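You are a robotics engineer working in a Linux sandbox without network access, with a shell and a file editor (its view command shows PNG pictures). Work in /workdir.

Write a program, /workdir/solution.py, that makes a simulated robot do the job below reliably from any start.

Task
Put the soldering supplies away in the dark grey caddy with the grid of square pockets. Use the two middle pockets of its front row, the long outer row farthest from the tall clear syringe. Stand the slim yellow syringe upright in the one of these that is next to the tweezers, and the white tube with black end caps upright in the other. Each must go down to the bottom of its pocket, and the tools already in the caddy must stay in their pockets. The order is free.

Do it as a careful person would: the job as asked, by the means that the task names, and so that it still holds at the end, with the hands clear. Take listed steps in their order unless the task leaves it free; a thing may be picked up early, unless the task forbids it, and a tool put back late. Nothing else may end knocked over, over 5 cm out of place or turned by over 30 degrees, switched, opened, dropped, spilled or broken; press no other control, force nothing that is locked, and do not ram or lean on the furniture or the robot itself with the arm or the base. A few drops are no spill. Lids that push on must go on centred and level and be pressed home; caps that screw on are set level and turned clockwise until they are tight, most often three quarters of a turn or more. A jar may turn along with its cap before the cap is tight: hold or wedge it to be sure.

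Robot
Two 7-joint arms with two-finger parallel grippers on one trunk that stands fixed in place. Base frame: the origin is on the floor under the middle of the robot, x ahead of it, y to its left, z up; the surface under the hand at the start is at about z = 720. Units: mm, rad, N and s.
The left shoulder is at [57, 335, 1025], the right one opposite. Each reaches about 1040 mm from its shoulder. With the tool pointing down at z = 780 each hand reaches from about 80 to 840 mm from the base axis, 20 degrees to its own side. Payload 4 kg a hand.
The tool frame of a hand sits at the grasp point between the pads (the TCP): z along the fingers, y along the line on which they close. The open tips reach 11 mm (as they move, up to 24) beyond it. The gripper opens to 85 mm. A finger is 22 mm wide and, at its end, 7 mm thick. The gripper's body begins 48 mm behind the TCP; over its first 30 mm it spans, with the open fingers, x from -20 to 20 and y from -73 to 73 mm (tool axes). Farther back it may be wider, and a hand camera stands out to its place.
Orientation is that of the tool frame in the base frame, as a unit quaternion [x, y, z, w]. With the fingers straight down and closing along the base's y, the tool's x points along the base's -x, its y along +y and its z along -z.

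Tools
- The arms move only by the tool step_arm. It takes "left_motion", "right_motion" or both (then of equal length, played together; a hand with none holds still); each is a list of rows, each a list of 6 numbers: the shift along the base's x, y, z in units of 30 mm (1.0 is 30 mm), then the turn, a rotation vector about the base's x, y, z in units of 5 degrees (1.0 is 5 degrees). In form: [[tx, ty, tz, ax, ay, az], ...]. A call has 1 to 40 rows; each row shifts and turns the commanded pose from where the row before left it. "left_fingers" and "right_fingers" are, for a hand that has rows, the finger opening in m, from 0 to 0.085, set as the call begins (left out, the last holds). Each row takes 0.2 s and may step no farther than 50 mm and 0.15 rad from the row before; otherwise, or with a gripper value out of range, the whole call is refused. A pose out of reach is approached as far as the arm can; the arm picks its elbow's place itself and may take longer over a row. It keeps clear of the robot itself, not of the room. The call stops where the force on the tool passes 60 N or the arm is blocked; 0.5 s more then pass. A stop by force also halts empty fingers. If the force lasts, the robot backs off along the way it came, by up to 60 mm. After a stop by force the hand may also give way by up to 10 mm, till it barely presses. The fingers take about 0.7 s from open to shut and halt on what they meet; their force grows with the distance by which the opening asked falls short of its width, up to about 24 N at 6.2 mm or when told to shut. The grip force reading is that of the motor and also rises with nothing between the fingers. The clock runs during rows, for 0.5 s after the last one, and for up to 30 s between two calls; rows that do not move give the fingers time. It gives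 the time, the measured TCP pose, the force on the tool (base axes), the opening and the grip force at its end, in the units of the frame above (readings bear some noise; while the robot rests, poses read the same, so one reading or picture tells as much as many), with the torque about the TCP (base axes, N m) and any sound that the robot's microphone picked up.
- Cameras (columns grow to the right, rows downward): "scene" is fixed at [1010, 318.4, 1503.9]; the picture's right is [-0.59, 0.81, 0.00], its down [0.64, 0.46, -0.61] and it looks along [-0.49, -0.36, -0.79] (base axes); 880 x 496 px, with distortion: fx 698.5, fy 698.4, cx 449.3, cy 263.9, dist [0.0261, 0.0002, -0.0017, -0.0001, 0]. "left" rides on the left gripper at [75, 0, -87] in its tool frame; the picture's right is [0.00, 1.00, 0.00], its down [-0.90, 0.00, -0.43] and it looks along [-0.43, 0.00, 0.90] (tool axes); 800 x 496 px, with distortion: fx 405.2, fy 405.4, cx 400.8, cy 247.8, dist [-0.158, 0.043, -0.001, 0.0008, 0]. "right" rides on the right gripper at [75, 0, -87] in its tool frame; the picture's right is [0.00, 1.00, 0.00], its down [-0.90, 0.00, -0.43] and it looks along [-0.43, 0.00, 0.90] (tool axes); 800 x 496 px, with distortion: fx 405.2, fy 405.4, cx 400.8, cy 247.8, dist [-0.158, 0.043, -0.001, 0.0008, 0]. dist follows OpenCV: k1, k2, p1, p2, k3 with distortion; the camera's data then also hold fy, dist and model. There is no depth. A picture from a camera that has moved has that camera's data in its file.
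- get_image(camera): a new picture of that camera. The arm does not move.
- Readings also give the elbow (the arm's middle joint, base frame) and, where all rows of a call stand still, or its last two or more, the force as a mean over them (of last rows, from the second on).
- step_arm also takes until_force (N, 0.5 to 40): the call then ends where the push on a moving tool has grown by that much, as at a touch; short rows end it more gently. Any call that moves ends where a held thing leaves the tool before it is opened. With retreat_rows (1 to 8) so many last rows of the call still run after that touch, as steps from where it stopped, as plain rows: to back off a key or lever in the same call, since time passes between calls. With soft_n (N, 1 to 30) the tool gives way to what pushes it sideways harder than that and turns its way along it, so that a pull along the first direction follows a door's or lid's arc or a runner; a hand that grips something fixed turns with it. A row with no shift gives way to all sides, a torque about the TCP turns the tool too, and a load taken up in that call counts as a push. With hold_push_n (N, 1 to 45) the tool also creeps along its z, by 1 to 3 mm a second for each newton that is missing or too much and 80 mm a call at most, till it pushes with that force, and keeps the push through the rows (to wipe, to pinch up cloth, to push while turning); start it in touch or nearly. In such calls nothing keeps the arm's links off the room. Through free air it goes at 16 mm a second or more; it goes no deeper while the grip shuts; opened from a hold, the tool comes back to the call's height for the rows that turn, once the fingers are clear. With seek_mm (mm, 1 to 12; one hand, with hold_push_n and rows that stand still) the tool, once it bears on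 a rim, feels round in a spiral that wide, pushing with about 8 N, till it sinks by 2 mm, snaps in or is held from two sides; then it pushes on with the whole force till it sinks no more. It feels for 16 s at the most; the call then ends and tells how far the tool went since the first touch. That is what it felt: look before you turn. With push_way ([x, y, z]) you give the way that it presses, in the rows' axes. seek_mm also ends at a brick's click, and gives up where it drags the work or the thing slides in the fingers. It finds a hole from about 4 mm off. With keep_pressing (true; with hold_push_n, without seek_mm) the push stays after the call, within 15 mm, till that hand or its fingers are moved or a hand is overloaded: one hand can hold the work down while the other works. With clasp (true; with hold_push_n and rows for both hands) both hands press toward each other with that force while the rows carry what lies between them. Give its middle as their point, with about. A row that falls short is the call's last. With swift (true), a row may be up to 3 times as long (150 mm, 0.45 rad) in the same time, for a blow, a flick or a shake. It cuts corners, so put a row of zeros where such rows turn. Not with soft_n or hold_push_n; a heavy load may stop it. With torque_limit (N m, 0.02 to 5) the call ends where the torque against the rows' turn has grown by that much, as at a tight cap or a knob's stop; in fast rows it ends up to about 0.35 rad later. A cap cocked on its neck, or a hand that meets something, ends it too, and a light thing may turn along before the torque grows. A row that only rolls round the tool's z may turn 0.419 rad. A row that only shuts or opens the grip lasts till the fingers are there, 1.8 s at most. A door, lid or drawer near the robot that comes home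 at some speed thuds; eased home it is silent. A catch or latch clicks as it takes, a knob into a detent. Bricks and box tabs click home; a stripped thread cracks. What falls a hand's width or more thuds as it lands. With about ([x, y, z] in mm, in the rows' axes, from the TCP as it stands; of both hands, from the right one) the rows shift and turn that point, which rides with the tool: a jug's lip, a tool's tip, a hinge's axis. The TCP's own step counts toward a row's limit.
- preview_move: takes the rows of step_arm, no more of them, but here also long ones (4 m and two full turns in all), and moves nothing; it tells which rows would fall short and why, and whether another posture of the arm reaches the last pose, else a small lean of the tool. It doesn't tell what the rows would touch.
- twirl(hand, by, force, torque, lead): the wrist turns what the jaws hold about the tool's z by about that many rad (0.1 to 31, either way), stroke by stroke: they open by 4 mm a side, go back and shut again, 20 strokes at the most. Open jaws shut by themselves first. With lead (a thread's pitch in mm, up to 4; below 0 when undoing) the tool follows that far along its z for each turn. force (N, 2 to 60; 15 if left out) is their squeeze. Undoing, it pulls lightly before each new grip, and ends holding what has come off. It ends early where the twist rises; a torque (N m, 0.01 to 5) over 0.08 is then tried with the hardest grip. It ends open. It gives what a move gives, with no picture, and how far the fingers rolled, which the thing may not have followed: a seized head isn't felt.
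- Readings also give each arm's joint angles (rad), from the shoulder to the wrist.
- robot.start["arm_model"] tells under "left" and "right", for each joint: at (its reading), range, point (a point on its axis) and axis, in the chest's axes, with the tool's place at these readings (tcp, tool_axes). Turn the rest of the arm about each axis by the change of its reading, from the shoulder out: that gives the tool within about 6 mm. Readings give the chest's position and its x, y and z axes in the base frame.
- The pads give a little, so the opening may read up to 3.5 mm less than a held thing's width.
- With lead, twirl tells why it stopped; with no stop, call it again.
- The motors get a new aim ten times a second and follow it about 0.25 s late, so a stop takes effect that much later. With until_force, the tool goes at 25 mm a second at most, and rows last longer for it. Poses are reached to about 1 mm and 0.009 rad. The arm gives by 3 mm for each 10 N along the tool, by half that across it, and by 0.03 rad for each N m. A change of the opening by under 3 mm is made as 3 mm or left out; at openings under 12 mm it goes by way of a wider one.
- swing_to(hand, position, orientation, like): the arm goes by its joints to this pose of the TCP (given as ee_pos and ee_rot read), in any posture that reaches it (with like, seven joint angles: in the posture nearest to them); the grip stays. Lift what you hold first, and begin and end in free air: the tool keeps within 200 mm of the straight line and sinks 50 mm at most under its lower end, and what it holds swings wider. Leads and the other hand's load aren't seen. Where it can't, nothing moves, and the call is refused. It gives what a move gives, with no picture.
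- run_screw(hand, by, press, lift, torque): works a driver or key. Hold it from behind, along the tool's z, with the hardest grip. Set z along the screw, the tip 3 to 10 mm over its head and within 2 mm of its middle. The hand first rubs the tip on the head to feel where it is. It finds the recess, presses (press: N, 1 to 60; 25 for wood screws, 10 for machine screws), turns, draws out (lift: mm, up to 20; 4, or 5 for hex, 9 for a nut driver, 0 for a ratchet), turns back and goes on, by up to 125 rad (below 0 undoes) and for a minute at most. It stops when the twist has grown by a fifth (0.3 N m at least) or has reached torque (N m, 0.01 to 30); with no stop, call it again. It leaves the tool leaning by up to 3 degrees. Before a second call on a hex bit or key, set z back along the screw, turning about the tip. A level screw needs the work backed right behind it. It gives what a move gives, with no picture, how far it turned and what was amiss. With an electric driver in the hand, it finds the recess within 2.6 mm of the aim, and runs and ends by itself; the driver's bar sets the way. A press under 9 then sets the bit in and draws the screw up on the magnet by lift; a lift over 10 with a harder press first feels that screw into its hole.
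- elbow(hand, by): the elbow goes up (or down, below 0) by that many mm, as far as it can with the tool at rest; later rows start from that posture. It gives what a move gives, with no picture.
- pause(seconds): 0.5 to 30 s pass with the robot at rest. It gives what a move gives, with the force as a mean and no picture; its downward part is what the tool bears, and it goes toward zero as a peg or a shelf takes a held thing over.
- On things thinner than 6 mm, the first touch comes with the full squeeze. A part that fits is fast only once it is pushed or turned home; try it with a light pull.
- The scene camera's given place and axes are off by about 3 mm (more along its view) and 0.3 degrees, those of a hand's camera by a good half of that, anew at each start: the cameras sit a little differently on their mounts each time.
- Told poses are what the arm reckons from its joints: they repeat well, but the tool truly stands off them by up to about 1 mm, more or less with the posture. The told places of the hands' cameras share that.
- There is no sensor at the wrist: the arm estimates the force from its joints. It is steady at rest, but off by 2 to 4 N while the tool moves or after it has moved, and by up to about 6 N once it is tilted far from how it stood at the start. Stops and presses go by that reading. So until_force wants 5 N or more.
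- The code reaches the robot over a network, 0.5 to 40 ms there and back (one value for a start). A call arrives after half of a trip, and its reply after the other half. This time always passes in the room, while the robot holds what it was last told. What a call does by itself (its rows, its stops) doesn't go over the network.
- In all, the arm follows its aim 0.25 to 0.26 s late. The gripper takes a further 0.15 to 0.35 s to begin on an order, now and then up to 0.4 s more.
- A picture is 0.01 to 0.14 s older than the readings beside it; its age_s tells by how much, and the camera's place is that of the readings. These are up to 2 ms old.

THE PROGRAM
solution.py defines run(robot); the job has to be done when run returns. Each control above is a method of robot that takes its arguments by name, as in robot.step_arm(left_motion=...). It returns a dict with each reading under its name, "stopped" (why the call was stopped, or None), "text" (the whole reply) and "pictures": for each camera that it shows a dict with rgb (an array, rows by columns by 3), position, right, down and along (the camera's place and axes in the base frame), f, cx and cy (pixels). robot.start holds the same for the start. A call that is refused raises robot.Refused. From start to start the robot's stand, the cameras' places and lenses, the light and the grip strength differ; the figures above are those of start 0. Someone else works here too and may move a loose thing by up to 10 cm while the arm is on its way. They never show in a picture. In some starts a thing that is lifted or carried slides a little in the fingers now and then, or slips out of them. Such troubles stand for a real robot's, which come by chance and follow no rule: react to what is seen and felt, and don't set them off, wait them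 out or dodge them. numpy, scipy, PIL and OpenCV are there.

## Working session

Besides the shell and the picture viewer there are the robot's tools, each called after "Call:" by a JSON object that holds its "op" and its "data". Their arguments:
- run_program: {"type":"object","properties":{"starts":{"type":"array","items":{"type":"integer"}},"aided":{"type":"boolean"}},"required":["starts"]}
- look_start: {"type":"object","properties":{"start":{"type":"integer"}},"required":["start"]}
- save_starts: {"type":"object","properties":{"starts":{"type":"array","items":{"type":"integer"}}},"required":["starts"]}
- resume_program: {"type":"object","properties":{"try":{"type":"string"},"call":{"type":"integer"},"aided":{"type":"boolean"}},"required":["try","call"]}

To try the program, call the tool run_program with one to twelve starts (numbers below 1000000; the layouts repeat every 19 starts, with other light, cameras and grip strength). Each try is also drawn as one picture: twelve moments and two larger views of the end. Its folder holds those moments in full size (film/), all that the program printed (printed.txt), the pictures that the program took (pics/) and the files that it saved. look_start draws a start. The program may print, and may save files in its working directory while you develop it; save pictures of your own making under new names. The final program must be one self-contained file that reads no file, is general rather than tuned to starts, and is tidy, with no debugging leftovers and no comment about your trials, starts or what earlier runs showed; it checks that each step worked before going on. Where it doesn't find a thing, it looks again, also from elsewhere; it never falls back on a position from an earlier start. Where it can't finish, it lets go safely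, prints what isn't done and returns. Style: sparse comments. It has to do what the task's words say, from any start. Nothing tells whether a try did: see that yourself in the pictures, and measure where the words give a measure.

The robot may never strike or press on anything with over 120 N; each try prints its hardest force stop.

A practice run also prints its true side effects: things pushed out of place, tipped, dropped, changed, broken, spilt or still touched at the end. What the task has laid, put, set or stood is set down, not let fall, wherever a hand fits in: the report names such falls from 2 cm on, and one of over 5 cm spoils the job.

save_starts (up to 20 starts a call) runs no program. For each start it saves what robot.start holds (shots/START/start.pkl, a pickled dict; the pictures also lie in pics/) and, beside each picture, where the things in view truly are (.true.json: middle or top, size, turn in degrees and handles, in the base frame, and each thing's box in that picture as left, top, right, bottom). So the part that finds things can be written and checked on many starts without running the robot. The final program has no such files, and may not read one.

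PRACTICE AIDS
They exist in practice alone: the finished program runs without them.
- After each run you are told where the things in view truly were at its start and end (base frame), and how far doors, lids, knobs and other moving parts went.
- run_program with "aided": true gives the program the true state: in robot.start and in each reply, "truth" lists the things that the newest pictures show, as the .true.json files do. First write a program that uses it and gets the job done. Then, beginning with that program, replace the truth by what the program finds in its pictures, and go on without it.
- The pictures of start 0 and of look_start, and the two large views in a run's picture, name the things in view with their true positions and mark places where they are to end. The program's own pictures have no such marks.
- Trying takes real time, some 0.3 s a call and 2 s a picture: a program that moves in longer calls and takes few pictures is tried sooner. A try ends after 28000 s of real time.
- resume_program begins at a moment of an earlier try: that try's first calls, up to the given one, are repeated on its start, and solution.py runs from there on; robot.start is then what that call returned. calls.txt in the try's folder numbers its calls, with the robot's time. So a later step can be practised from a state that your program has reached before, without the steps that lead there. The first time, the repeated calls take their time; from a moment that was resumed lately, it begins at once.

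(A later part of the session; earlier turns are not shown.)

```bash
cd /workdir && cat src/b_act.py
```

```text
# ---------------------------------------------------------------- the arms

class Setback(Exception):
    """A step didn't work; the rod has to be looked for afresh."""


@dataclass
class Stance:
    """A tool pose. The fingers close level and lean from straight down toward the heading by pitch."""
    tcp: np.ndarray
    heading: float
    pitch: float

    def __post_init__(self):
        self.tcp = np.array(self.tcp, float)
        ahead, aside, _ = level_axes(self.heading)
        sin, cos = np.sin(np.radians(self.pitch)), np.cos(np.radians(self.pitch))
        self.axes = np.column_stack([-cos * ahead - sin * UP, aside, sin * ahead - cos * UP])
        self.wrist = self.tcp - WRIST_LENGTH * self.axes[:, 2]

    def shifted(self, shift):
        return Stance(self.tcp + shift, self.heading, self.pitch)

    def at_least(self, z):
        return self.shifted(max(z - self.tcp[2], 0) * UP)

    def steps_to(self, goal, step, turn_step=6.5):
        turn = np.hypot(goal.heading - self.heading, goal.pitch - self.pitch)
        count = int(max(np.linalg.norm(goal.tcp - self.tcp) / step, turn / turn_step)) + 1
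        blend = np.linspace([*self.tcp, self.heading, self.pitch], [*goal.tcp, goal.heading, goal.pitch], count + 1)
        return [Stance(values[:3], *values[3:]) for values in blend[1:]]

    def to_tool(self, pose):
        return Pose((pose.foot - self.tcp) @ self.axes, pose.axis @ self.axes)

    def to_base(self, pose):
        return Pose(self.tcp + self.axes @ pose.foot, self.axes @ pose.axis)

    def gripped(self, pose):
        """A rod's pose in tool axes once the closing fingers have centred it."""
        loose = self.to_tool(pose)
        return Pose(loose.foot * [1, 0, 1], unit(loose.axis * [1, 0, 1]))


@lru_cache(maxsize=None)
def hand_hull(opening):
    """Points on the fingers, their links, the gripper's body, the camera and the wrist, in tool axes."""
    pad = opening / 2
    boxes = [(-11, 11, pad + 8, 10, 24), (-11, 11, pad + 17, -12, 10), (-13, 13, pad + 36, -48, -12),
             (-20, 20, max(pad + 32, 62), -78, -48), (-40, 40, 40, -140, -78), (-46, 46, 46, -260, -140),
             (55, 100, 25, -115, -68)]
    return np.array([point for x0, x1, y, z0, z1 in boxes for point in product(
        *(np.linspace(low, high, int((high - low) / 22) + 2) for low, high in ((x0, x1), (-y, y), (z0, z1))))])


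class Arm:
    def __init__(self, robot, side):
        self.robot, self.side = robot, side
        self.sign = 1 if side == "left" else -1
        self.shoulder = np.array(robot.start["chest position"]) + [57, 335 * self.sign, 0]
        self.parking = Stance([480, 380 * self.sign, 1000], 0, 0)
        self.note(robot.start, [self.parking])

    def note(self, reply, path):
        axes = Rotation.from_quat(reply[f"{self.side}_ee_rot"]).as_matrix()
        near = max(path, key=lambda stance: np.trace(stance.axes.T @ axes)).heading
        heading = near + wrap(heading_of(axes[:, 1]) - 90 - near)
        self.stance = Stance(reply[f"{self.side}_ee_pos"], heading, np.degrees(np.arctan2(-axes[2, 0], -axes[2, 2])))
        self.stance.axes = axes
        self.opening = reply[f"{self.side}_gripper_width"]

    def over_bench(self, pose, station, turn, pitch):
        """The stance over a station of a lying rod with the fingertips just off the bench."""
        height = 2 + 22 * np.cos(np.radians(pitch)) + 11 * abs(np.sin(np.radians(pitch)))
        middle = self.sign * MID_HEADING
        heading = wrap(heading_of(pose.axis) + turn - middle) + middle
        return Stance([*pose.at(station)[:2], BENCH_Z + height], heading, pitch)

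    def overreach(self, stance):
        return np.linalg.norm(stance.wrist - self.shoulder) - REACH

    def reaches(self, *stances):
        return all(self.overreach(stance) <= 0 and abs(stance.wrist[1]) < 460 for stance in stances)

    def drawn_in(self, stance):
        return stance.shifted(max(self.overreach(stance), 0) * unit((self.shoulder - stance.wrist) * [1, 1, 0]))

    def path(self, goals, *step_sizes):
        """Short steps through the goals, drawn in toward the shoulder where they would be out of reach."""
        path = [self.stance]
        for goal in goals:
            path += path[-1].steps_to(goal, *step_sizes)
        return path[:1] + [self.drawn_in(stance) for stance in path[1:]]

    @staticmethod
    def rows(path):
        return [[*map(float, (b.tcp - a.tcp) / 30),
                 *map(float, Rotation.from_matrix(b.axes @ a.axes.T).as_rotvec(degrees=True) / 5)]
                for a, b in zip(path, path[1:])]

    def can_follow(self, goals):
        rows = self.rows(self.path(goals, 150, 32))
        return "would fall short" not in self.robot.preview_move(**{f"{self.side}_motion": rows})["text"]

    def move(self, *goals, opening=None, until_force=None):
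        path = self.path(goals, 3 if until_force else 30)
        options = {"until_force": until_force} if until_force else {}
        if opening is not None:
            options[f"{self.side}_fingers"] = opening / 1000
        for first in range(0, len(path) - 1, 39):
            part = path[first:first + 40]
            reply = self.robot.step_arm(**{f"{self.side}_motion": self.rows(part) + [[0.0] * 6]}, **options)
            self.note(reply, part)
            if until_force and "as much as was asked" in (reply["stopped"] or ""):
                return
            if reply["stopped"]:
                raise Setback(reply["stopped"])
            off_goal = np.linalg.norm(self.stance.tcp - part[-1].tcp) > (12 if until_force else 5)
            if off_goal or any("out of reach" in key for key in reply):
                raise Setback(f"the {self.side} hand fell short")

    def set_fingers(self, opening):
        reply = self.robot.step_arm(**{f"{self.side}_motion": [[0.0] * 6] * 2, f"{self.side}_fingers": opening / 1000})
        self.note(reply, [self.stance])

    def settle(self):
        self.note(self.robot.pause(seconds=1.0), [self.stance])

    def feel_down(self, target, early):
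        """Comes down on the stance where a touch is expected; returns how far above it the hand was stopped."""
        for _ in range(4):
            before = self.stance.tcp[2]
            self.move(target.at_least(before - 2), target.shifted(-14 * UP), until_force=6)
            short = self.stance.tcp[2] - target.tcp[2]
            if short < early or before - self.stance.tcp[2] < 8:
                break
            self.move(self.stance.shifted(4 * UP))
        return short

    def look(self):
        picture = self.robot.get_image(camera=self.side)["pictures"][self.side]
        return View(picture, (self.stance.tcp, self.stance.axes, self.opening))


# ---------------------------------------------------------------- the job

@dataclass
class Plan:
    """A way to get at a lying rod: to "stand" it in its pocket, or first to "shift" or "push" it to a better place."""
    action: str
    arm: Arm
    stance: Stance
    station: float
    opening: float
    goal: Stance
    cost: float

    def overhead(self):
        return self.stance.shifted(110 * (UP if self.stance.pitch < 0 else -self.stance.axes[:, 2]))

    def is_like(self, other):
        return self.arm is other.arm and np.linalg.norm(self.stance.wrist - other.stance.wrist) < 20


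class Job:
    def __init__(self, robot):
        self.robot = robot
        self.arms = [Arm(robot, "right"), Arm(robot, "left")]
        self.caddy = None
        self.tweezers = None
        self.bench_view = None
        self.missing = list(RODS)
        self.tried = []
        self.hold = None
        self.taken_at = None

    # ---- getting about

    def clearance(self, stance, hull):
        """Least distance from points that ride on the tool to the caddy and what stands in it."""
        if self.caddy is None:
            return np.inf
        points = self.caddy.to_local(stance.tcp + hull @ stance.axes.T) * [1, self.tweezers, 1]
        gaps = np.maximum(CADDY_BOXES[:, None, 0] - points, points - CADDY_BOXES[:, None, 1])
        return np.linalg.norm(np.maximum(gaps, 0), axis=2).min()

    def travel(self, arm, goal, opening=None, load=None):
        """Goes to the goal straight, or else as little higher up as keeps clear of the caddy."""
        hull = hand_hull(round(max(arm.opening, opening or 0)))
        hull = hull if load is None else np.vstack([hull, load])
        margin = max(min(20, self.clearance(arm.stance, hull), self.clearance(goal, hull)) - 2, 1)
        for z in np.arange(BENCH_Z, BENCH_Z + 360, 30):
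            start, end = arm.stance.at_least(z), goal.at_least(z)
            if all(self.clearance(arm.drawn_in(stance), hull) >= margin for stance in start.steps_to(end, 20)):
                break
        arm.move(*([start] if arm.stance.tcp[2] < z else []), *([end] if goal.tcp[2] < z else []), goal,
                 opening=opening)

    def use(self, arm):
        for other in self.arms:
            if other is not arm and np.linalg.norm(other.stance.tcp - other.parking.tcp) > 10:
                self.travel(other, other.parking)
        self.arm = arm

    def look_from(self, x, y, pitch, opening=20):
        self.use(self.arms[1] if y > 200 else self.arms[0])
        self.travel(self.arm, Stance([x, y, BENCH_Z + 235], 0, pitch), opening=opening)
        return self.arm.look()

    # ---- finding things

    def survey(self):
        for lookout in CADDY_LOOKOUTS:
            view = self.look_from(*lookout, opening=85)
            caddy = find_caddy(view, self.caddy)
            side = caddy and (self.tweezers or tweezer_side(view, caddy))
            if side:
                self.caddy, self.tweezers = caddy, side
                return
        raise Setback("the caddy was not found")

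    def locate(self, rod):
        self.bench_view = self.look_from(*BENCH_LOOKOUTS[0])
        pose = find_lying(self.bench_view, rod)
        pose = pose or find_lying(View(self.robot.get_image(camera="scene")["pictures"]["scene"]), rod)
        for lookout in BENCH_LOOKOUTS[1:]:
            pose = pose or find_lying(self.look_from(*lookout), rod)
        if pose is None:
            raise Setback("it was not found")
        return pose

    def mouth(self, rod):
        return self.caddy.mouth(0, 2.5 + self.tweezers * rod.from_divider / Caddy.PITCH)

    def floor(self, rod):
        return self.mouth(rod) - (Caddy.RIMS[0] - Caddy.FLOOR) * UP

    def take_stock(self):
        """Notes which rods are not seen standing on the floors of their pockets."""
        for _ in range(2):
            self.travel(self.arm, Stance(self.caddy.to_base([-165, 0, 190]), self.caddy.heading, 45), opening=85)
            view = self.arm.look()
            caddy = find_caddy(view, self.caddy)
            if caddy is not None and np.linalg.norm(caddy.origin - self.caddy.origin) < 25:
                self.caddy = caddy
                break
            self.survey()
        poses = {rod: find_standing(view, rod, self.floor(rod)) for rod in RODS}
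        self.missing = [rod for rod, pose in poses.items()
                        if pose is None or np.any(np.abs(pose.at(70) - self.mouth(rod)) > [18, 14, 7])]

    # ---- planning

    def pocket_stance(self, arm, rod):
        """The stance nearest to square on in which the arm reaches the rod's pocket, or None."""
        for turn in (0, 5, 10, 15, 20):
            heading = self.caddy.heading - arm.sign * turn
            low = Stance(self.mouth(rod) - 8 * level(heading) + 20 * UP, heading, 43)
            if arm.reaches(low, low.shifted(110 * UP)):
                return low
        return None

    def has_room(self, stance, opening):
        return all(self.clearance(stance.shifted(z * UP), hand_hull(opening)) > 4 for z in (0, 50, 100))

    def fitting_opening(self, rod, stance):
        openings = (2 * rod.radius + play for play in (22, 12))
        return next((opening for opening in openings if self.has_room(stance, opening)), None)

    def standing_plans(self, rod, pose):
        """Grasps from which a quarter turn of the hand brings the rod upright."""
        for arm, pitch in product(self.arms, (-45, -35)):
            stance, goal = arm.over_bench(pose, GRIP_STATION, 0, pitch), self.pocket_stance(arm, rod)
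            opening = goal and arm.reaches(stance, stance.shifted(-14 * UP)) and self.fitting_opening(rod, stance)
            if opening:
                cost = (abs(stance.heading) / 90 + abs(goal.heading - self.caddy.heading) / 8 + (pitch + 45) / 20
                        + (arm is not self.arms[0]))
                yield Plan("stand", arm, stance, GRIP_STATION, opening, goal, cost)

    def is_bare(self, spot, rod, pose):
        """Whether the bench around a spot is empty, but for the rod itself."""
        around = strip(range(-25, int(rod.length) + 26, 5), range(-40, 41, 5), 0)
        points = spot.foot + around @ level_axes(heading_of(spot.axis))
        nearest = pose.at(np.clip((points - pose.foot) @ pose.axis, 0, rod.length))
        points = points[np.linalg.norm(points - nearest, axis=1) > 30]
        bare = self.bench_view.read("light", points) * self.bench_view.read("plain", points)
        return (bare > 0.3).mean() > 0.985

    def shifting_plans(self, rod, pose):
        """Grasps that lay the rod in front of the caddy, where a standing grasp gets it."""
        spots = []
        for x, y, heading in product((-150, -175), range(-180, 181, 60), (-100, -140, 140, 100)):
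            axis = level(self.caddy.heading + heading)
            spot = Pose(self.caddy.to_base([x, y, rod.radius]) - rod.middle * axis, axis)
            costs = [plan.cost for plan in self.standing_plans(rod, spot) if plan.arm.overreach(plan.stance) < -15]
            if costs:
                spots.append((min(costs) + 10 * (not self.is_bare(spot, rod, pose)), spot))
        stations = (rod.middle, 32, 86, 14, 102)
        for arm, turn, skew, pitch, station in product(self.arms, (0, 180), (0, -15, 15), range(-45, 46, 15), stations):
            stance = arm.over_bench(pose, station, turn + skew, pitch)
            opening = arm.reaches(stance, stance.shifted(35 * UP)) and self.fitting_opening(rod, stance)
            if not opening or skew and self.clearance(stance, stance.gripped(pose).hull(rod.length, rod.radius)) < 3:
                continue
            effort = (abs(pitch) / 30 + abs(station - rod.middle) / 25 + abs(stance.heading) / 200
                      + abs(skew) / 6 + (arm is not self.arms[0]) - opening / 20)
            plans = []
            for cost, spot in spots:
                goal = arm.over_bench(spot, station, turn, pitch)
                cost += effort + abs(goal.heading - stance.heading) / 90 + np.linalg.norm(goal.tcp - stance.tcp) / 150
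                plans.append(Plan("shift", arm, stance, station, opening, goal, cost))
            for plan in sorted(plans, key=lambda plan: plan.cost):
                if arm.reaches(plan.goal, plan.goal.shifted(35 * UP)) and self.fitting_opening(rod, plan.goal):
                    yield plan
                    break

    def pushing_plans(self, rod, pose):
        """Pushes on the foot of a rod that lies too near a wall of the caddy for a grasp, toward the corner."""
        outward = pose.at(rod.middle) - self.caddy.origin
        across, along = sorted(level_axes(self.caddy.heading)[:2], key=lambda way: abs(way @ pose.axis))
        across, along = across * np.sign(across @ outward), along * np.sign(along @ pose.axis)
        for arm, pitch, back in product(self.arms, (4, 12, 20, 28), range(0, 11, 2)):
            stance = arm.over_bench(pose, 0, heading_of(-across) - heading_of(pose.axis), pitch)
            stance = stance.shifted(2 * UP - 18 * along + (24 * np.sin(np.radians(pitch)) + back) * across)
            goal = stance.shifted(PUSH * along)
            if arm.reaches(stance, goal) and self.has_room(stance, 0) and self.has_room(goal, 0):
                yield Plan("push", arm, stance, 0, 0, goal, pitch / 8 + back / 3 + (arm is not self.arms[0]))

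    def choose_plan(self, rod, pose):
        def repeats(plan):
            return sum(plan.is_like(other) for other in self.tried)

        for plans in (self.standing_plans, self.shifting_plans, self.pushing_plans):
            fresh = [plan for plan in plans(rod, pose) if repeats(plan) < 3]
            for plan in sorted(fresh, key=lambda plan: plan.cost + repeats(plan))[:12]:
                self.use(plan.arm)
                if plan.arm.can_follow([plan.overhead(), plan.stance, plan.goal.shifted(60 * UP), plan.goal]):
                    return plan
        raise Setback("no hand can get at it")

    # ---- handling

    def close_in(self, rod, pose):
        """Brings the open fingers just over the rod, following it if it has been moved."""
        for _ in range(6):
            plan = self.choose_plan(rod, pose)
            for stance in (plan.overhead(), plan.stance.shifted(35 * UP)):
                self.travel(self.arm, stance, opening=plan.opening)
                seen = find_lying(self.arm.look(), rod, pose)
                shift = seen and (seen.at(plan.station) - pose.at(plan.station)) * [1, 1, 0]
                if seen is None or np.linalg.norm(shift) > 10 or seen.axis @ pose.axis < 0.995:
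                    break
            else:
                turn = wrap(heading_of(seen.axis) - heading_of(pose.axis))
                plan.stance = Stance(plan.stance.tcp + shift, plan.stance.heading + turn, plan.stance.pitch)
                return plan, seen
            self.rise()
            pose = seen or self.locate(rod)
        raise Setback("it doesn't stay where it was seen")

    def rise(self):
        self.arm.move(self.arm.stance.at_least(BENCH_Z + 130))

    def come_down(self, plan):
        self.tried.append(plan)
        if abs(self.arm.feel_down(plan.stance.shifted(-2 * UP), 7)) > 7:
            raise Setback("the fingers didn't come down on the bench")
        self.arm.move(self.arm.stance.shifted(2.3 * UP))

    def push(self, plan):
        self.come_down(plan)
        self.arm.move(self.arm.stance.shifted(plan.goal.tcp - plan.stance.tcp + UP), until_force=10)
        self.rise()

    def pick(self, rod, plan, pose):
        self.come_down(plan)
        self.arm.set_fingers(0)
        self.taken_at = self.arm.stance
        self.hold = self.taken_at.gripped(pose)
        self.check_grip(rod)
        if plan.action == "stand":
            self.look_at_hold(rod)
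        self.arm.move(self.taken_at.shifted(CARRY_HEIGHT * UP))

    def check_grip(self, rod):
        if abs(self.arm.opening - 2 * rod.radius) > 4:
            raise Setback("it is not in the fingers")

    def look_at_hold(self, rod):
        """Notes how the rod sits in the fingers; returns the picture with the rod masked out."""
        stance, view = self.arm.stance, self.arm.look()
        pads = -self.hold.foot @ self.hold.axis - 9
        pose = find_held(view, rod, stance.to_base(self.hold), pads, stance.axes[:, 1])
        if pose is None:
            raise Setback("it can't be made out in the fingers")
        self.hold = stance.to_tool(pose)
        view.hide(pose.hull(rod.length, rod.radius + 2))
        return view

    def carry(self, rod, goal):
        self.travel(self.arm, goal, load=self.hold.hull(rod.length, rod.radius))

    def lay(self, rod, place):
        """Returns where the rod should now lie."""
        self.carry(rod, place.shifted(CARRY_HEIGHT * UP))
        if self.arm.opening < 1.5:
            raise Setback("it is not in the fingers")
        self.arm.feel_down(place, 6)
        pose = place.to_base(self.hold)
        self.let_go(rod)
        return pose

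    def let_go(self, rod):
        stance = self.arm.stance
        at_pocket = self.hold is not None and stance.to_base(self.hold).axis[2] > 0.8
        self.arm.set_fingers(max(self.arm.opening, 2 * rod.radius + (7 if at_pocket else 12)))
        self.hold = None
        if at_pocket:
            self.arm.move(stance.shifted(25 * UP - 80 * level(stance.heading)))
        else:
            self.rise()

    def upright(self, rod, foot):
        """The stance that has the held rod upright with its foot at the given place."""
        at_pocket = self.pocket_stance(self.arm, rod)
        pitch = np.degrees(np.arctan2(-self.hold.axis[0], -self.hold.axis[2]))
        if at_pocket is None:
            raise Setback("its pocket is out of reach")
        if not 22 < pitch < 75 or -self.hold.foot @ self.hold.axis < 90:
            raise Setback("it has slid too far in the fingers")
        stance = Stance(foot, at_pocket.heading, pitch)
        return stance.shifted(-stance.axes @ self.hold.foot)

    def insert(self, rod):
        """Lines the rod up over its pocket, both seen in the same picture, and lowers it to the floor."""
        arm, nudge, over = self.arm, 0.0, False
        for _ in range(12):
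            ahead = level(self.caddy.heading)
            goal = self.upright(rod, self.mouth(rod) + 14 * UP + (nudge if over else -85) * ahead)
            if over:
                arm.move(goal)
            else:
                self.carry(rod, goal)
            self.check_grip(rod)
            caddy = find_caddy(self.look_at_hold(rod), self.caddy)
            if caddy is None:
                raise Setback("the caddy is out of sight")
            moved = np.linalg.norm(caddy.origin - self.caddy.origin) > 15
            self.caddy = caddy
            held = arm.stance.to_base(self.hold)
            miss = held.foot - self.mouth(rod) - nudge * ahead
            if over and np.linalg.norm(miss[:2]) < 4 and held.axis[2] > np.cos(np.radians(3)):
                left = arm.feel_down(self.upright(rod, self.floor(rod) + nudge * ahead), 12)
                self.check_grip(rod)
                if left < 12:
                    return self.let_go(rod)
                # The pocket's back wall is the higher one, so the height of the stop tells which wall was met.
                nudge += -2 if left + Caddy.FLOOR > sum(Caddy.RIMS[:2]) / 2 else 2
                nudge = nudge if abs(nudge) < 5 else 0.0
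                arm.move(arm.stance.at_least(goal.tcp[2]))
            over = not moved
        raise Setback("it doesn't go into its pocket")

    def put_away(self, rod):
        pose = self.locate(rod)
        for _ in range(8):
            plan, pose = self.close_in(rod, pose)
            if plan.action == "push":
                self.push(plan)
                pose = self.locate(rod)
                continue
            self.pick(rod, plan, pose)
            if plan.action == "stand":
                return self.insert(rod)
            pose = self.lay(rod, plan.goal)
        raise Setback("it can't be brought to where a hand can take it")

    def recover(self, rod):
        """Leaves the hand empty and in free air; a rod that it still holds goes back to where it lay."""
        self.arm.settle()
        if self.hold is not None and self.arm.opening > 1.5 and self.arm.stance.tcp[2] > self.taken_at.tcp[2] + 5:
            place = self.taken_at
            axis = place.to_base(self.hold).axis
            swing = np.degrees(np.arctan(axis[2] / (axis @ level(place.heading))))
            self.lay(rod, Stance(place.tcp, place.heading, max(place.pitch - swing, -58)))
        else:
            self.let_go(rod)

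    def attempt(self, step, *rods):
        try:
            step(*rods)
        except (Setback, self.robot.Refused) as setback:
            print(*(rod.name for rod in rods), setback, sep=": ")
            return False
        return True

    def work(self):
        if not any(self.attempt(self.survey) for _ in range(2)):
            return
        for rod in 2 * RODS:
            for _ in range(3):
                if rod not in self.missing:
                    break
                if not self.attempt(self.put_away, rod) and not any(self.attempt(self.recover, rod) for _ in range(3)):
                    return
                self.attempt(self.take_stock)


def run(robot):
    job = Job(robot)
    job.work()
    for rod in job.missing:
        print(f"Not done: the {rod.name} is not standing in its pocket.")
```

```bash
cd /workdir && cat dev/cases.py; echo ------; cat dev/prep.py; echo ------; cat dev/build.sh; echo ------; cat src/z_dev.py; echo ------; cat dev/summ.py; echo -----; cat dev/t_tray.py
```

```text
CASES = {1: [('S', (-140, 30), -98, 45)], 6: [('T', (-140, -60), 90, 50)], 4: [('S', (-170, 40), 90)], 5: [('S', (-190, 0), 0)],
 7: [('S', (-170, 60), 180), ('T', (-170, -120), 30)], 9: [('T', (0, -180), -48)], 8: [('T', (-150, -100), 150), ('S', (-225, 150), -45)], 10: [('S', (-100, 170), -100)]}
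------

# ======== DEV: rearranges things before the job
def _put(job, rod, local, heading, push=0):
    """lay rod with its middle at caddy-local (x,y), then push it toward +x by push"""
    pose = job.locate(rod)
    axis = level(heading); spot = Pose(job.caddy.to_base([*local, rod.radius]) - rod.middle * axis, axis)
    def plans(rod, pose):
        for arm, turn, pitch in product(job.arms, (0, 180), (0, 15, -15, 30, -30, 45, -45)):
            a, b = arm.over_bench(pose, rod.middle, turn, pitch), arm.over_bench(spot, rod.middle, turn, pitch)
            if arm.reaches(a, b, a.shifted(35 * UP), b.shifted(35 * UP)) and job.fitting_opening(rod, b):
                yield Plan('shift', arm, a, rod.middle, 2 * rod.radius + 22, b, abs(pitch) / 30 + abs(a.heading - b.heading) / 90 + abs(a.heading) / 200)
    job.standing_plans = plans
    plan, pose = job.close_in(rod, pose); job.pick(rod, plan, pose); job.lay(rod, plan.goal)
    if push:
        job.use(job.arms[0]); arm = job.arm
        h = min((wrap(heading + 90), wrap(heading - 90)), key=abs)
        st = arm.over_bench(spot, rod.middle, h - heading, 10).shifted(-(rod.radius + 25) * level(h))
        job.travel(arm, st.shifted(60 * UP), opening=36); arm.move(st)
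        arm.move(st.shifted((10 + push) * level(h)), until_force=20); arm.move(arm.stance.shifted(-20 * level(h))); job.rise()
def prepare(spy):
    key = tuple(round(v) for v in spy.start['right_ee_pos'][:2])
    cases = CASES[min(range(19), key=lambda i: np.abs(np.array(_KEYS[i]) - key).sum())]
    job = Job(spy); job.survey()
    for r, *a in cases: _put(job, {'S': SYRINGE, 'T': TUBE}[r], *a)
    job.travel(job.arm, job.arm.parking)
    print('---- prepared', cases)
_KEYS = [(580.1,-236.7),(518,-165.2),(571.9,-256.3),(584.9,-225.6),(519.3,-160),(506.2,-198.8),(523.8,-142.9),(495.8,-223),(506.1,-198.8),(447.1,-107.1),(497.9,-218.1),(512.7,-180.1),(513.5,-178),(491.5,-231.3),(517.1,-168.4),(502.9,-205.4),(556.7,-192.8),(497,-219.6),(516.4,-259.3)]
------
cd /workdir; cat src/a_see.py src/b_act.py > src/sol.py; cat src/sol.py $1 src/z_dev.py > solution.py; python3 -c "import solution"
------


# ======================= DEV WRAPPER
import pickle as _pk, traceback as _tb, io as _io, contextlib as _cl
_NAMES = {'flux syringe': 'S', 'solder wire tube': 'T', 'tweezer caddy': 'C', 'glass alcohol dispenser': 'G'}
class _Spy:
    def __init__(s, robot):
        s.r = robot; s.start = robot.start; s.Refused = robot.Refused; s.log = []; s.last = robot.start; s.T = {}
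        s.tr(robot.start)
    def tr(s, x):
        out = ''
        for t in x.get('truth', []):
            n = _NAMES.get(t['name'])
            if n:
                v = [int(a) for a in t['centre'] + [t['yaw'], t['tilt']]]
                if s.T.get(n) != v: out += ' %s%s' % (n, v)
                s.T[n] = v
        return out
    def step_arm(s, **k):
        x = s.r.step_arm(**k); s.last = x
        side = 'left' if 'left_motion' in k else 'right'
        A = Rotation.from_quat(x[side + '_ee_rot']).as_matrix()
        print('%.1f %s n%d %s h%.0f p%.0f w%.1f f%s %s%s' % (x['time'], side[0], len(k[side + '_motion']), x[side + '_ee_pos'], wrap(heading_of(A[:, 1]) - 90),
              np.degrees(np.arctan2(-A[2, 0], -A[2, 2])), x[side + '_gripper_width'], [round(f) for f in x[side + '_contact_force']], ('TOUCH' if 'was asked' in (x['stopped'] or '') else (x['stopped'] or '')[:90]), s.tr(x)),
              [a for a in x if a not in s.start and a not in ('stopped', 'text') and 'allow' not in a and 'mean' not in a and 'stopped' not in a] or '')
        return x
    def get_image(s, camera):
        x = s.r.get_image(camera=camera)
        print('   pic', len(s.log), camera, s.tr(x))
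        s.log.append(('', camera, x['pictures'][camera], {k: v for k, v in s.last.items() if k != 'pictures'}, x.get('truth', [])))
        return x
    def preview_move(s, **k):
        x = s.r.preview_move(**k); print('   preview', len(list(k.values())[0]), x['text'][:200]); return x
    def pause(s, **k):
        x = s.r.pause(**k); s.last = {**s.last, **x}; print('   pause', s.tr(x)); return x
    def __getattr__(s, n): return getattr(s.r, n)
def _show(name, info):
    f = globals()[name]
    def g(*a, **k):
        r = f(*a, **k); print('     ', name, info(g, r)); return r
    globals()[name] = g
_p = lambda r: r and (r.foot.round(1).tolist(), round(heading_of(r.axis), 1), round(float(np.degrees(np.arccos(r.axis[2]))), 1))
_show('find_lying', lambda g, r: (_p(r), sorted({(round(float(f[1]), 2), round(float(f[2]), 2)) for f in g.fits})[::-1][:3]))
_show('find_held', lambda g, r: (_p(r), str(g.info).replace('array', '').replace('np.float64', '')))
_show('find_standing', lambda g, r: (_p(r), g.info[0].round(1).tolist(), round(float(g.info[1]), 2)))
_show('find_caddy', lambda g, r: (r and (r.origin.round(1).tolist(), round(float(r.heading), 1)), [float(a) for a in g.info]))
_show('tweezer_side', lambda g, r: (r, g.info))
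_cp = Job.choose_plan
def _choose(self, rod, pose):
    p = _cp(self, rod, pose); print('   PLAN', p.action, p.arm.side, p.stance.tcp.round(), round(p.stance.heading), p.stance.pitch, p.station, p.opening, '->', p.goal.tcp.round(), round(p.goal.heading), round(p.cost, 1)); return p
Job.choose_plan = _choose
_run = run
def run(robot):
    spy = _Spy(robot); buf = _io.StringIO()
    with _cl.redirect_stdout(buf):
        try:
            if 'prepare' in globals(): prepare(spy); spy.start = {**spy.start, **spy.last}
            _run(spy)
        except Exception: print('CRASH', _tb.format_exc())
    open('trace.txt', 'w').write(buf.getvalue())
    _pk.dump(spy.log, open('log.pkl', 'wb'))
    print('\n'.join(l[:110] for l in buf.getvalue().splitlines() if l[:1].isalpha()))
------
import sys,glob,re
for d in sorted(glob.glob('/workdir/runs/%s_start*'%sys.argv[1]),key=lambda d:int(d.split('start')[1])):
    T=open(d+'/trace.txt').read(); last={}
    for n,v in re.findall(r' ([STCG])(\[[^\]]*\])',T): last[n]=eval(v)
    L=T.split('---- prepared')[-1].splitlines()
    held=[re.findall(r'\(([01]\.\d+)\)',l) for l in L if 'find_held' in l]
    o=''
    if 'C' in last: o=' '.join('%s(%d,%d,%d t%d)'%(n,last[n][0]-last['C'][0]+46,last[n][1]-last['C'][1],last[n][2],last[n][4]) for n in 'ST' if n in last)
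    print(d.split('start')[1],o,' '.join(l.split()[1][:2]+l.split()[2][0].upper() for l in L if 'PLAN' in l),'held',' '.join(a[1:] if a==b else a[1:]+'>'+b[1:] for a,b in held),[l[:70] for l in L if l[:1].isalpha()], 'badprev',sum('would fall' in l for l in L))
-----
from t_plan import *
job=Job(Fake()); job.caddy=Caddy(np.array([820,100,720.]),0); job.tweezers=1; job.use=lambda arm:None; job.is_bare=lambda *a:True
B=np.array([[(-37,165,0),(105,343,43)],[(-28,175,0),(96,333,72)]])
def cl(st,op):
    P=job.caddy.to_local(st.tcp+hand_hull(op)@st.axes.T); g=np.maximum(B[:,None,0]-P,P-B[:,None,1])
    return (np.linalg.norm(np.maximum(g,0),axis=2)+np.minimum(g.max(2),0)).min()
for dx in (90,80,70,60,40):
    for dy in (0,20,40,60,80):
        if np.hypot(dx,dy)>101: continue
        o=''
        for dh in (-10,0,10):
            ax=level(-90+dh); P=Pose(job.caddy.to_base([-160+dx,74+dy,7])-76*ax,ax)
            try: p=job.choose_plan(SYRINGE,P); o+=' | %s%s st%3d p%3d %4.0f %4.0f'%(p.action[:2],p.arm.side[0],p.station,p.stance.pitch,cl(p.stance,p.opening),cl(p.goal,p.opening))
            except Setback: o+=' | '+'#'.ljust(24)
        print(dx,'%2d'%dy,o)
```

```bash
cd /workdir && cat > dev/cases.py <<'E'
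CASES = {1: [('S', (-125, 135), -90, 40)], 4: [('S', (-100, 165), -90)], 6: [('S', (-130, 150), -98, 45)]}
E
cat dev/prep.py dev/cases.py > dev/x.py; sh dev/build.sh dev/x.py
```

```text
(no output)
```

Call:
{"op": "run_program", "data": {"starts": [1,4,6], "aided": true}}

```text
start 1: the program ran to its end; ended at 202 s after 117 calls; force stops 0; side effects: none; picture: runs/018_start1/film.png
truly, at the start (base frame, mm): flux syringe middle [610.0, 124.0, 727.0], turned 0.0 degrees; solder wire tube middle [721.0, -198.0, 733.0], turned 52.0 degrees; ceramic tweezers middle [731.0, 105.0, 790.0], turned -135.0 degrees; solder wire middle [700.0, -387.0, 725.0]; straight tweezers middle [761.0, 74.0, 795.0], turned -136.0 degrees; glass dispenser dish middle [835.0, -335.0, 841.0], slid to -0.0 (shut 0.0, open 6.0); glass dispenser pump cap middle [835.0, -335.0, 817.0], turned -110.0 degrees; straight tweezers middle [729.0, 134.0, 782.0], turned -135.0 degrees; steel probe middle [790.0, 71.0, 789.0], turned -135.0 degrees; tweezer caddy middle [770.0, 50.0, 770.0], turned -90.0 degrees; straight tweezers middle [761.0, 136.0, 795.0], turned -136.0 degrees; steel pick middle [758.0, 101.0, 782.0], turned -135.0 degrees; glass alcohol dispenser middle [835.0, -335.0, 771.0], turned -110.0 degrees; large syringe middle [826.0, 75.0, 837.0], turned -136.0 degrees; straight tweezers middle [789.0, 102.0, 794.0], turned -136.0 degrees; lint-free wipe middle [806.0, 301.0, 791.0], its own corners [[750.0, 366.0, 791.0], [754.0, 231.0, 791.0], [862.0, 235.0, 791.0], [858.0, 370.0, 791.0]], 100% lying open
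truly, at the end (base frame, mm): flux syringe middle [724.0, 68.0, 800.0], turned -176.0 degrees; tweezer caddy first pocket top [724.0, 65.0, 724.0], turned -90.0 degrees; solder wire tube middle [723.0, 35.0, 786.0], turned 75.0 degrees; tweezer caddy second pocket top [724.0, 34.0, 724.0], turned -90.0 degrees; ceramic tweezers middle [731.0, 105.0, 790.0], turned -136.0 degrees; straight tweezers middle [761.0, 74.0, 795.0], turned -136.0 degrees; straight tweezers middle [729.0, 134.0, 782.0], turned -135.0 degrees; steel pick middle [758.0, 101.0, 782.0], turned -135.0 degrees; straight tweezers middle [761.0, 136.0, 795.0], turned -136.0 degrees; solder wire middle [743.0, -56.0, 779.0]; straight tweezers middle [789.0, 102.0, 794.0], turned -136.0 degrees; steel probe middle [790.0, 71.0, 789.0], turned -135.0 degrees; coated tweezers middle [790.0, 134.0, 798.0], turned -136.0 degrees; large syringe middle [826.0, 75.0, 837.0], turned -136.0 degrees; tweezer caddy middle [770.0, 50.0, 770.0], turned -90.0 degrees; coated tweezers middle [823.0, 133.0, 806.0], turned -135.0 degrees
truly, parts that move: glass dispenser dish slides from 0 (shut) to 6 (open) mm: -0 at the start, -0 to -0 on the way, -0 at the end; zoom ring turns from 0 (shut) to 120 (open) degrees: 0 at the start, 0 to 0 on the way, 0 at the end; video microscope slides from -20 (shut) to 20 (open) mm: -0 at the start, -0 to -0 on the way, -0 at the end; microscope head arm turns from -35 (shut) to 35 (open) degrees: -0 at the start, -0 to -0 on the way, -0 at the end; microscope boom link turns from -18 (shut) to 4 (open) degrees: -0 at the start, -0 to -0 on the way, -0 at the end; microscope boom turns from -4 (shut) to 18 (open) degrees: 0 at the start, 0 to 0 on the way, 0 at the end; microscope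 elbow turns from -40 (shut) to 6 (open) degrees: 0 at the start, 0 to 0 on the way, 0 at the end; elbow lock knob turns from 0 (shut) to 180 (open) degrees: 0 at the start, 0 to 0 on the way, 0 at the end

start 4: the program ran to its end; ended at 168 s after 102 calls; force stops 0; side effects: none; picture: runs/018_start4/film.png
truly, at the start (base frame, mm): flux syringe middle [610.0, 124.0, 727.0], turned 0.0 degrees; tweezer caddy first pocket top [724.0, 65.0, 724.0], turned -90.0 degrees; solder wire tube middle [721.0, -198.0, 733.0], turned 52.0 degrees; ceramic tweezers middle [731.0, 105.0, 790.0], turned -135.0 degrees; straight tweezers middle [729.0, 134.0, 782.0], turned -135.0 degrees; straight tweezers middle [761.0, 136.0, 795.0], turned -136.0 degrees; steel pick middle [758.0, 101.0, 782.0], turned -135.0 degrees; straight tweezers middle [761.0, 74.0, 795.0], turned -136.0 degrees; coated tweezers middle [790.0, 134.0, 798.0], turned -136.0 degrees; lint-free wipe middle [806.0, 301.0, 791.0], its own corners [[750.0, 366.0, 791.0], [754.0, 231.0, 791.0], [862.0, 235.0, 791.0], [858.0, 370.0, 791.0]], 100% lying open; solder wire middle [700.0, -387.0, 725.0]; straight tweezers middle [789.0, 102.0, 794.0], turned -136.0 degrees; sealed wipe pack middle [804.0, 303.0, 774.0], turned -90.0 degrees; glass dispenser dish middle [835.0, -335.0, 841.0], slid to -0.0 (shut 0.0, open 6.0); coated tweezers middle [823.0, 133.0, 806.0], turned -135.0 degrees; glass dispenser pump cap middle [835.0, -335.0, 817.0], turned -110.0 degrees
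truly, at the end (base frame, mm): flux syringe middle [724.0, 68.0, 800.0], turned 96.0 degrees; tweezer caddy first pocket top [724.0, 65.0, 724.0], turned -90.0 degrees; solder wire tube middle [723.0, 34.0, 786.0], turned 75.0 degrees; tweezer caddy second pocket top [724.0, 34.0, 724.0], turned -90.0 degrees; ceramic tweezers middle [731.0, 105.0, 790.0], turned -136.0 degrees; straight tweezers middle [761.0, 74.0, 795.0], turned -136.0 degrees; straight tweezers middle [729.0, 134.0, 782.0], turned -135.0 degrees; steel pick middle [758.0, 101.0, 782.0], turned -135.0 degrees; straight tweezers middle [761.0, 136.0, 795.0], turned -136.0 degrees; solder wire middle [746.0, -54.0, 779.0]; straight tweezers middle [789.0, 102.0, 794.0], turned -136.0 degrees; steel probe middle [790.0, 71.0, 789.0], turned -135.0 degrees; coated tweezers middle [790.0, 134.0, 798.0], turned -136.0 degrees; large syringe middle [826.0, 75.0, 837.0], turned -136.0 degrees; tweezer caddy middle [770.0, 50.0, 770.0], turned -90.0 degrees; coated tweezers middle [823.0, 133.0, 806.0], turned -135.0 degrees
truly, parts that move: glass dispenser dish slides from 0 (shut) to 6 (open) mm: -0 at the start, -0 to -0 on the way, -0 at the end; video microscope slides from -20 (shut) to 20 (open) mm: -0 at the start, -0 to -0 on the way, -0 at the end; microscope head arm turns from -35 (shut) to 35 (open) degrees: -0 at the start, -0 to -0 on the way, -0 at the end; microscope boom link turns from -18 (shut) to 4 (open) degrees: -0 at the start, -0 to -0 on the way, -0 at the end; elbow lock knob turns from 0 (shut) to 180 (open) degrees: 0 at the start, 0 to 0 on the way, 0 at the end; microscope elbow turns from -40 (shut) to 6 (open) degrees: 0 at the start, 0 to 0 on the way, 0 at the end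; microscope boom turns from -4 (shut) to 18 (open) degrees: 0 at the start, 0 to 0 on the way, 0 at the end

start 6: the program ran to its end; ended at 148 s after 84 calls; force stops 0; side effects: none; picture: runs/018_start6/film.png
truly, at the start (base frame, mm): flux syringe middle [660.0, 174.0, 727.0], turned 0.0 degrees; tweezer caddy first pocket top [774.0, 115.0, 724.0], turned -90.0 degrees; solder wire tube middle [771.0, -148.0, 733.0], turned 52.0 degrees; tweezer caddy second pocket top [774.0, 84.0, 724.0], turned -90.0 degrees; ceramic tweezers middle [781.0, 155.0, 790.0], turned -135.0 degrees; straight tweezers middle [779.0, 184.0, 782.0], turned -135.0 degrees; straight tweezers middle [811.0, 186.0, 795.0], turned -136.0 degrees; straight tweezers middle [811.0, 124.0, 795.0], turned -136.0 degrees; steel pick middle [808.0, 151.0, 782.0], turned -135.0 degrees; coated tweezers middle [840.0, 184.0, 798.0], turned -136.0 degrees; straight tweezers middle [839.0, 152.0, 794.0], turned -136.0 degrees; steel probe middle [840.0, 121.0, 789.0], turned -135.0 degrees; solder wire middle [750.0, -337.0, 725.0]; coated tweezers middle [873.0, 183.0, 806.0], turned -135.0 degrees; large syringe middle [876.0, 125.0, 837.0], turned -136.0 degrees; glass dispenser dish middle [885.0, -285.0, 841.0], slid to -0.0 (shut 0.0, open 6.0)
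truly, at the end (base frame, mm): flux syringe middle [773.0, 119.0, 800.0], turned 83.0 degrees; tweezer caddy first pocket top [774.0, 115.0, 724.0], turned -90.0 degrees; solder wire tube middle [774.0, 85.0, 786.0], turned 72.0 degrees; tweezer caddy second pocket top [774.0, 84.0, 724.0], turned -90.0 degrees; ceramic tweezers middle [781.0, 155.0, 790.0], turned -136.0 degrees; straight tweezers middle [811.0, 124.0, 795.0], turned -136.0 degrees; straight tweezers middle [779.0, 184.0, 782.0], turned -135.0 degrees; steel pick middle [808.0, 151.0, 782.0], turned -135.0 degrees; straight tweezers middle [811.0, 186.0, 795.0], turned -136.0 degrees; solder wire middle [761.0, -21.0, 771.0]; straight tweezers middle [839.0, 152.0, 794.0], turned -136.0 degrees; steel probe middle [840.0, 121.0, 789.0], turned -135.0 degrees; coated tweezers middle [840.0, 184.0, 798.0], turned -136.0 degrees; large syringe middle [876.0, 125.0, 837.0], turned -136.0 degrees; tweezer caddy middle [820.0, 100.0, 770.0], turned -90.0 degrees; coated tweezers middle [873.0, 183.0, 806.0], turned -135.0 degrees
truly, parts that move: glass dispenser dish slides from 0 (shut) to 6 (open) mm: -0 at the start, -0 to -0 on the way, -0 at the end; zoom ring turns from 0 (shut) to 120 (open) degrees: 0 at the start, 0 to 0 on the way, 0 at the end; video microscope slides from -20 (shut) to 20 (open) mm: -0 at the start, -0 to -0 on the way, -0 at the end; microscope head arm turns from -35 (shut) to 35 (open) degrees: -0 at the start, -0 to -0 on the way, -0 at the end; elbow lock knob turns from 0 (shut) to 180 (open) degrees: 0 at the start, 0 to 0 on the way, 0 at the end; microscope boom turns from -4 (shut) to 18 (open) degrees: 0 at the start, 0 to 0 on the way, 0 at the end
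```

```bash
cd /workdir && python3 dev/summ.py 018; grep -n "prepared" -A60 runs/018_start1/trace.txt | cut -c1-170 | head -120
```

```text
1  shL stR shR stR held .0 .99 .98 .98 .96 .92 [] badprev 0
4 S(0,18,800 t0) T(-1,-16,786 t180) shL stR shR stR shR stR held .96 .94 .9 .96 .94 .95 [] badprev 0
6 S(-1,19,800 t0) T(0,-15,786 t180) stR shR stR held .0 .96 .98 .95 .94 .97 [] badprev 0
61:---- prepared [('S', (-125, 135), -90, 40)]
62-86.3 r n16 [601.0, 41.5, 956.1] h-0 p35 w85.3 f[-2, 1, 1]  
63-   pic 12 right 
64-      find_caddy (([769.4, 51.4, 720.8], 0.1), [0.94, 0.6, 0.28, 0.2])
65-      tweezer_side (1, {-1: np.float32(0.013179762), 1: np.float32(0.17968318)})
66-88.5 r n7 [649.9, -20.1, 954.1] h-0 p0 w20.4 f[-2, 2, -1]  
67-   pic 13 right 
68-      find_lying (([658.3, 245.4, 727.3], -90.0, 90.3), [(1.0, 1.0), (0.66, 1.0), (0.63, 1.0)])
69-92.8 r n15 [480.1, -380.0, 1000.9] h0 p0 w20.4 f[-1, 0, 3]  
70-   preview 6 every row is in reach
71-   PLAN shift left [658. 186. 746.] 90 -15 59.0 36.0 -> [619. 171. 746.] 80 1.6
72-96.5 l n16 [658.0, 186.8, 857.0] h90 p-15 w36.0 f[-1, 1, 0]  
73-   pic 14 left 
74-      find_lying (([659.7, 244.0, 725.9], -90.0, 89.8), [(1.0, 1.0), (0.68, 1.0)])
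75-97.9 l n4 [658.5, 186.5, 781.2] h90 p-15 w36.0 f[1, -1, 0]  
76-   pic 15 left 
77-      find_lying (([659.9, 244.0, 725.6], -90.0, 89.8), [(1.0, 1.0), (0.68, 1.0)])
78-101.5 l n19 [660.0, 184.6, 744.8] h90 p-15 w36.0 f[0, 0, 0] TOUCH 
79-102.5 l n2 [659.8, 184.7, 747.0] h90 p-15 w36.0 f[0, 0, 0]  
80-103.8 l n2 [659.7, 184.7, 747.0] h90 p-15 w13.6 f[0, 0, 0]  S[659, 167, 727, -180, 90] 
81-104.7 l n2 [660.3, 184.8, 775.4] h90 p-15 w13.6 f[-1, -2, 0]  S[659, 168, 755, -180, 90] 
82-107.0 l n9 [618.7, 171.1, 773.4] h80 p-15 w13.6 f[0, -1, 1]  S[615, 154, 753, 172, 90] 
83-110.0 l n16 [619.8, 171.8, 746.6] h80 p-15 w13.6 f[1, 0, 1] TOUCH S[616, 155, 727, 171, 90] 
84-111.3 l n2 [619.8, 171.7, 746.7] h80 p-15 w26.5 f[1, 0, 0]  S[617, 155, 727, 170, 90] 
85-112.8 l n5 [620.1, 171.4, 850.0] h80 p-15 w26.5 f[-1, -1, 0]  
86-116.2 l n14 [478.4, 379.4, 999.5] h-0 p0 w26.5 f[-2, 0, 1]  
87-   preview 11 every row is in reach
88-   PLAN stand right [611. 125. 745.] -100 -45 106.0 36.0 -> [715.  69. 814.] 0 1.1
89-120.8 r n20 [611.5, 125.4, 854.2] h-100 p-45 w36.4 f[-1, 1, 2]  
90-   pic 16 right 
91-      find_lying (([630.8, 229.5, 727.3], -100.0, 90.1), [(1.0, 1.0), (0.63, 1.0)])
92-122.2 r n4 [611.2, 125.6, 780.1] h-100 p-45 w36.4 f[-2, 1, 3]  
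93-   pic 17 right 
94-      find_lying (([630.2, 229.5, 727.6], -100.0, 90.2), [(1.0, 1.0), (0.63, 1.0)])
95-125.9 r n19 [612.1, 124.8, 744.0] h-100 p-45 w36.4 f[-2, -1, 3] TOUCH 
96-126.8 r n2 [612.0, 124.9, 746.2] h-100 p-45 w36.4 f[-1, 2, 4]  
97-128.3 r n2 [612.2, 124.9, 746.3] h-100 p-45 w13.6 f[0, 1, 4]  
98-   pic 18 right 
99-      find_held (([630.3, 229.5, 727.9], -100.1, 90.3), '(([-0. ,  0.2, -0.4, -0.1, -0.1]), (1.0), (1.0))')
100-129.3 r n2 [611.9, 124.7, 774.1] h-100 p-45 w13.6 f[-1, -1, 2]  S[617, 155, 755, 172, 90] 
101-134.2 r n22 [617.9, 70.5, 915.0] h0 p46 w13.6 f[1, 2, 1]  S[637, 71, 885, -176, 1] 
102-   pic 19 right 
103-      find_held (([636.5, 72.6, 809.0], -70.5, 0.5), '(([ 0. ,  0.4,  1.6, -0.1, -0.2]), (0.99), (0.99))')
104-      find_caddy (([769.4, 51.4, 720.3], 0.1), [0.93, 0.59, 0.58, 0.24])
105-135.8 r n4 [704.2, 67.6, 913.0] h0 p46 w13.6 f[0, 3, 0]  S[724, 68, 883, -176, 1] 
106-   pic 20 right 
107-      find_held (([723.3, 69.3, 807.4], -118.5, 0.4), '(([-0.3, -0.2, -0.1, -0.1,  0. ]), (0.98), (0.98))')
108-      find_caddy (([769.6, 51.0, 720.6], 0.1), [0.94, 0.59, 0.33, 0.3])
109-142.7 r n34 [704.3, 67.6, 829.3] h0 p46 w13.6 f[0, 2, 0] TOUCH S[724, 68, 800, -176, 0] 
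110-144.0 r n2 [703.3, 67.4, 829.6] h0 p46 w21.1 f[0, 3, -1]  
111-145.3 r n4 [624.9, 67.4, 854.7] h-0 p46 w21.1 f[1, 1, 0]  
112-147.1 r n4 [604.1, 51.2, 909.9] h0 p45 w84.8 f[0, 2, 0]  
113-   pic 21 right 
114-      find_caddy (([769.4, 51.5, 720.5], 0.1), [0.86, 0.56, 0.38, 0.33])
115-      find_standing (([716.8, 69.1, 725.9], -158.9, 0.4), [-6.6, -0.6, 1.4, -0.4, -0.1], 1.0)
116-      find_standing (None, [0.6, 6.0, 0.7, 0.9, -0.1], 0.46)
117-149.9 r n8 [650.2, -20.1, 954.2] h-0 p0 w20.0 f[1, 0, 2]  
118-   pic 22 right 
119-      find_lying (([672.7, -160.1, 730.4], -37.4, 88.8), [(1.0, 1.0), (0.71, 1.0), (0.68, 1.0)])
120-   preview 6 every row is in reach
121-   PLAN shift right [ 722. -197.  744.] -37 0 61.5 44.0 -> [ 620. -129.  744.] -100 0.6
```

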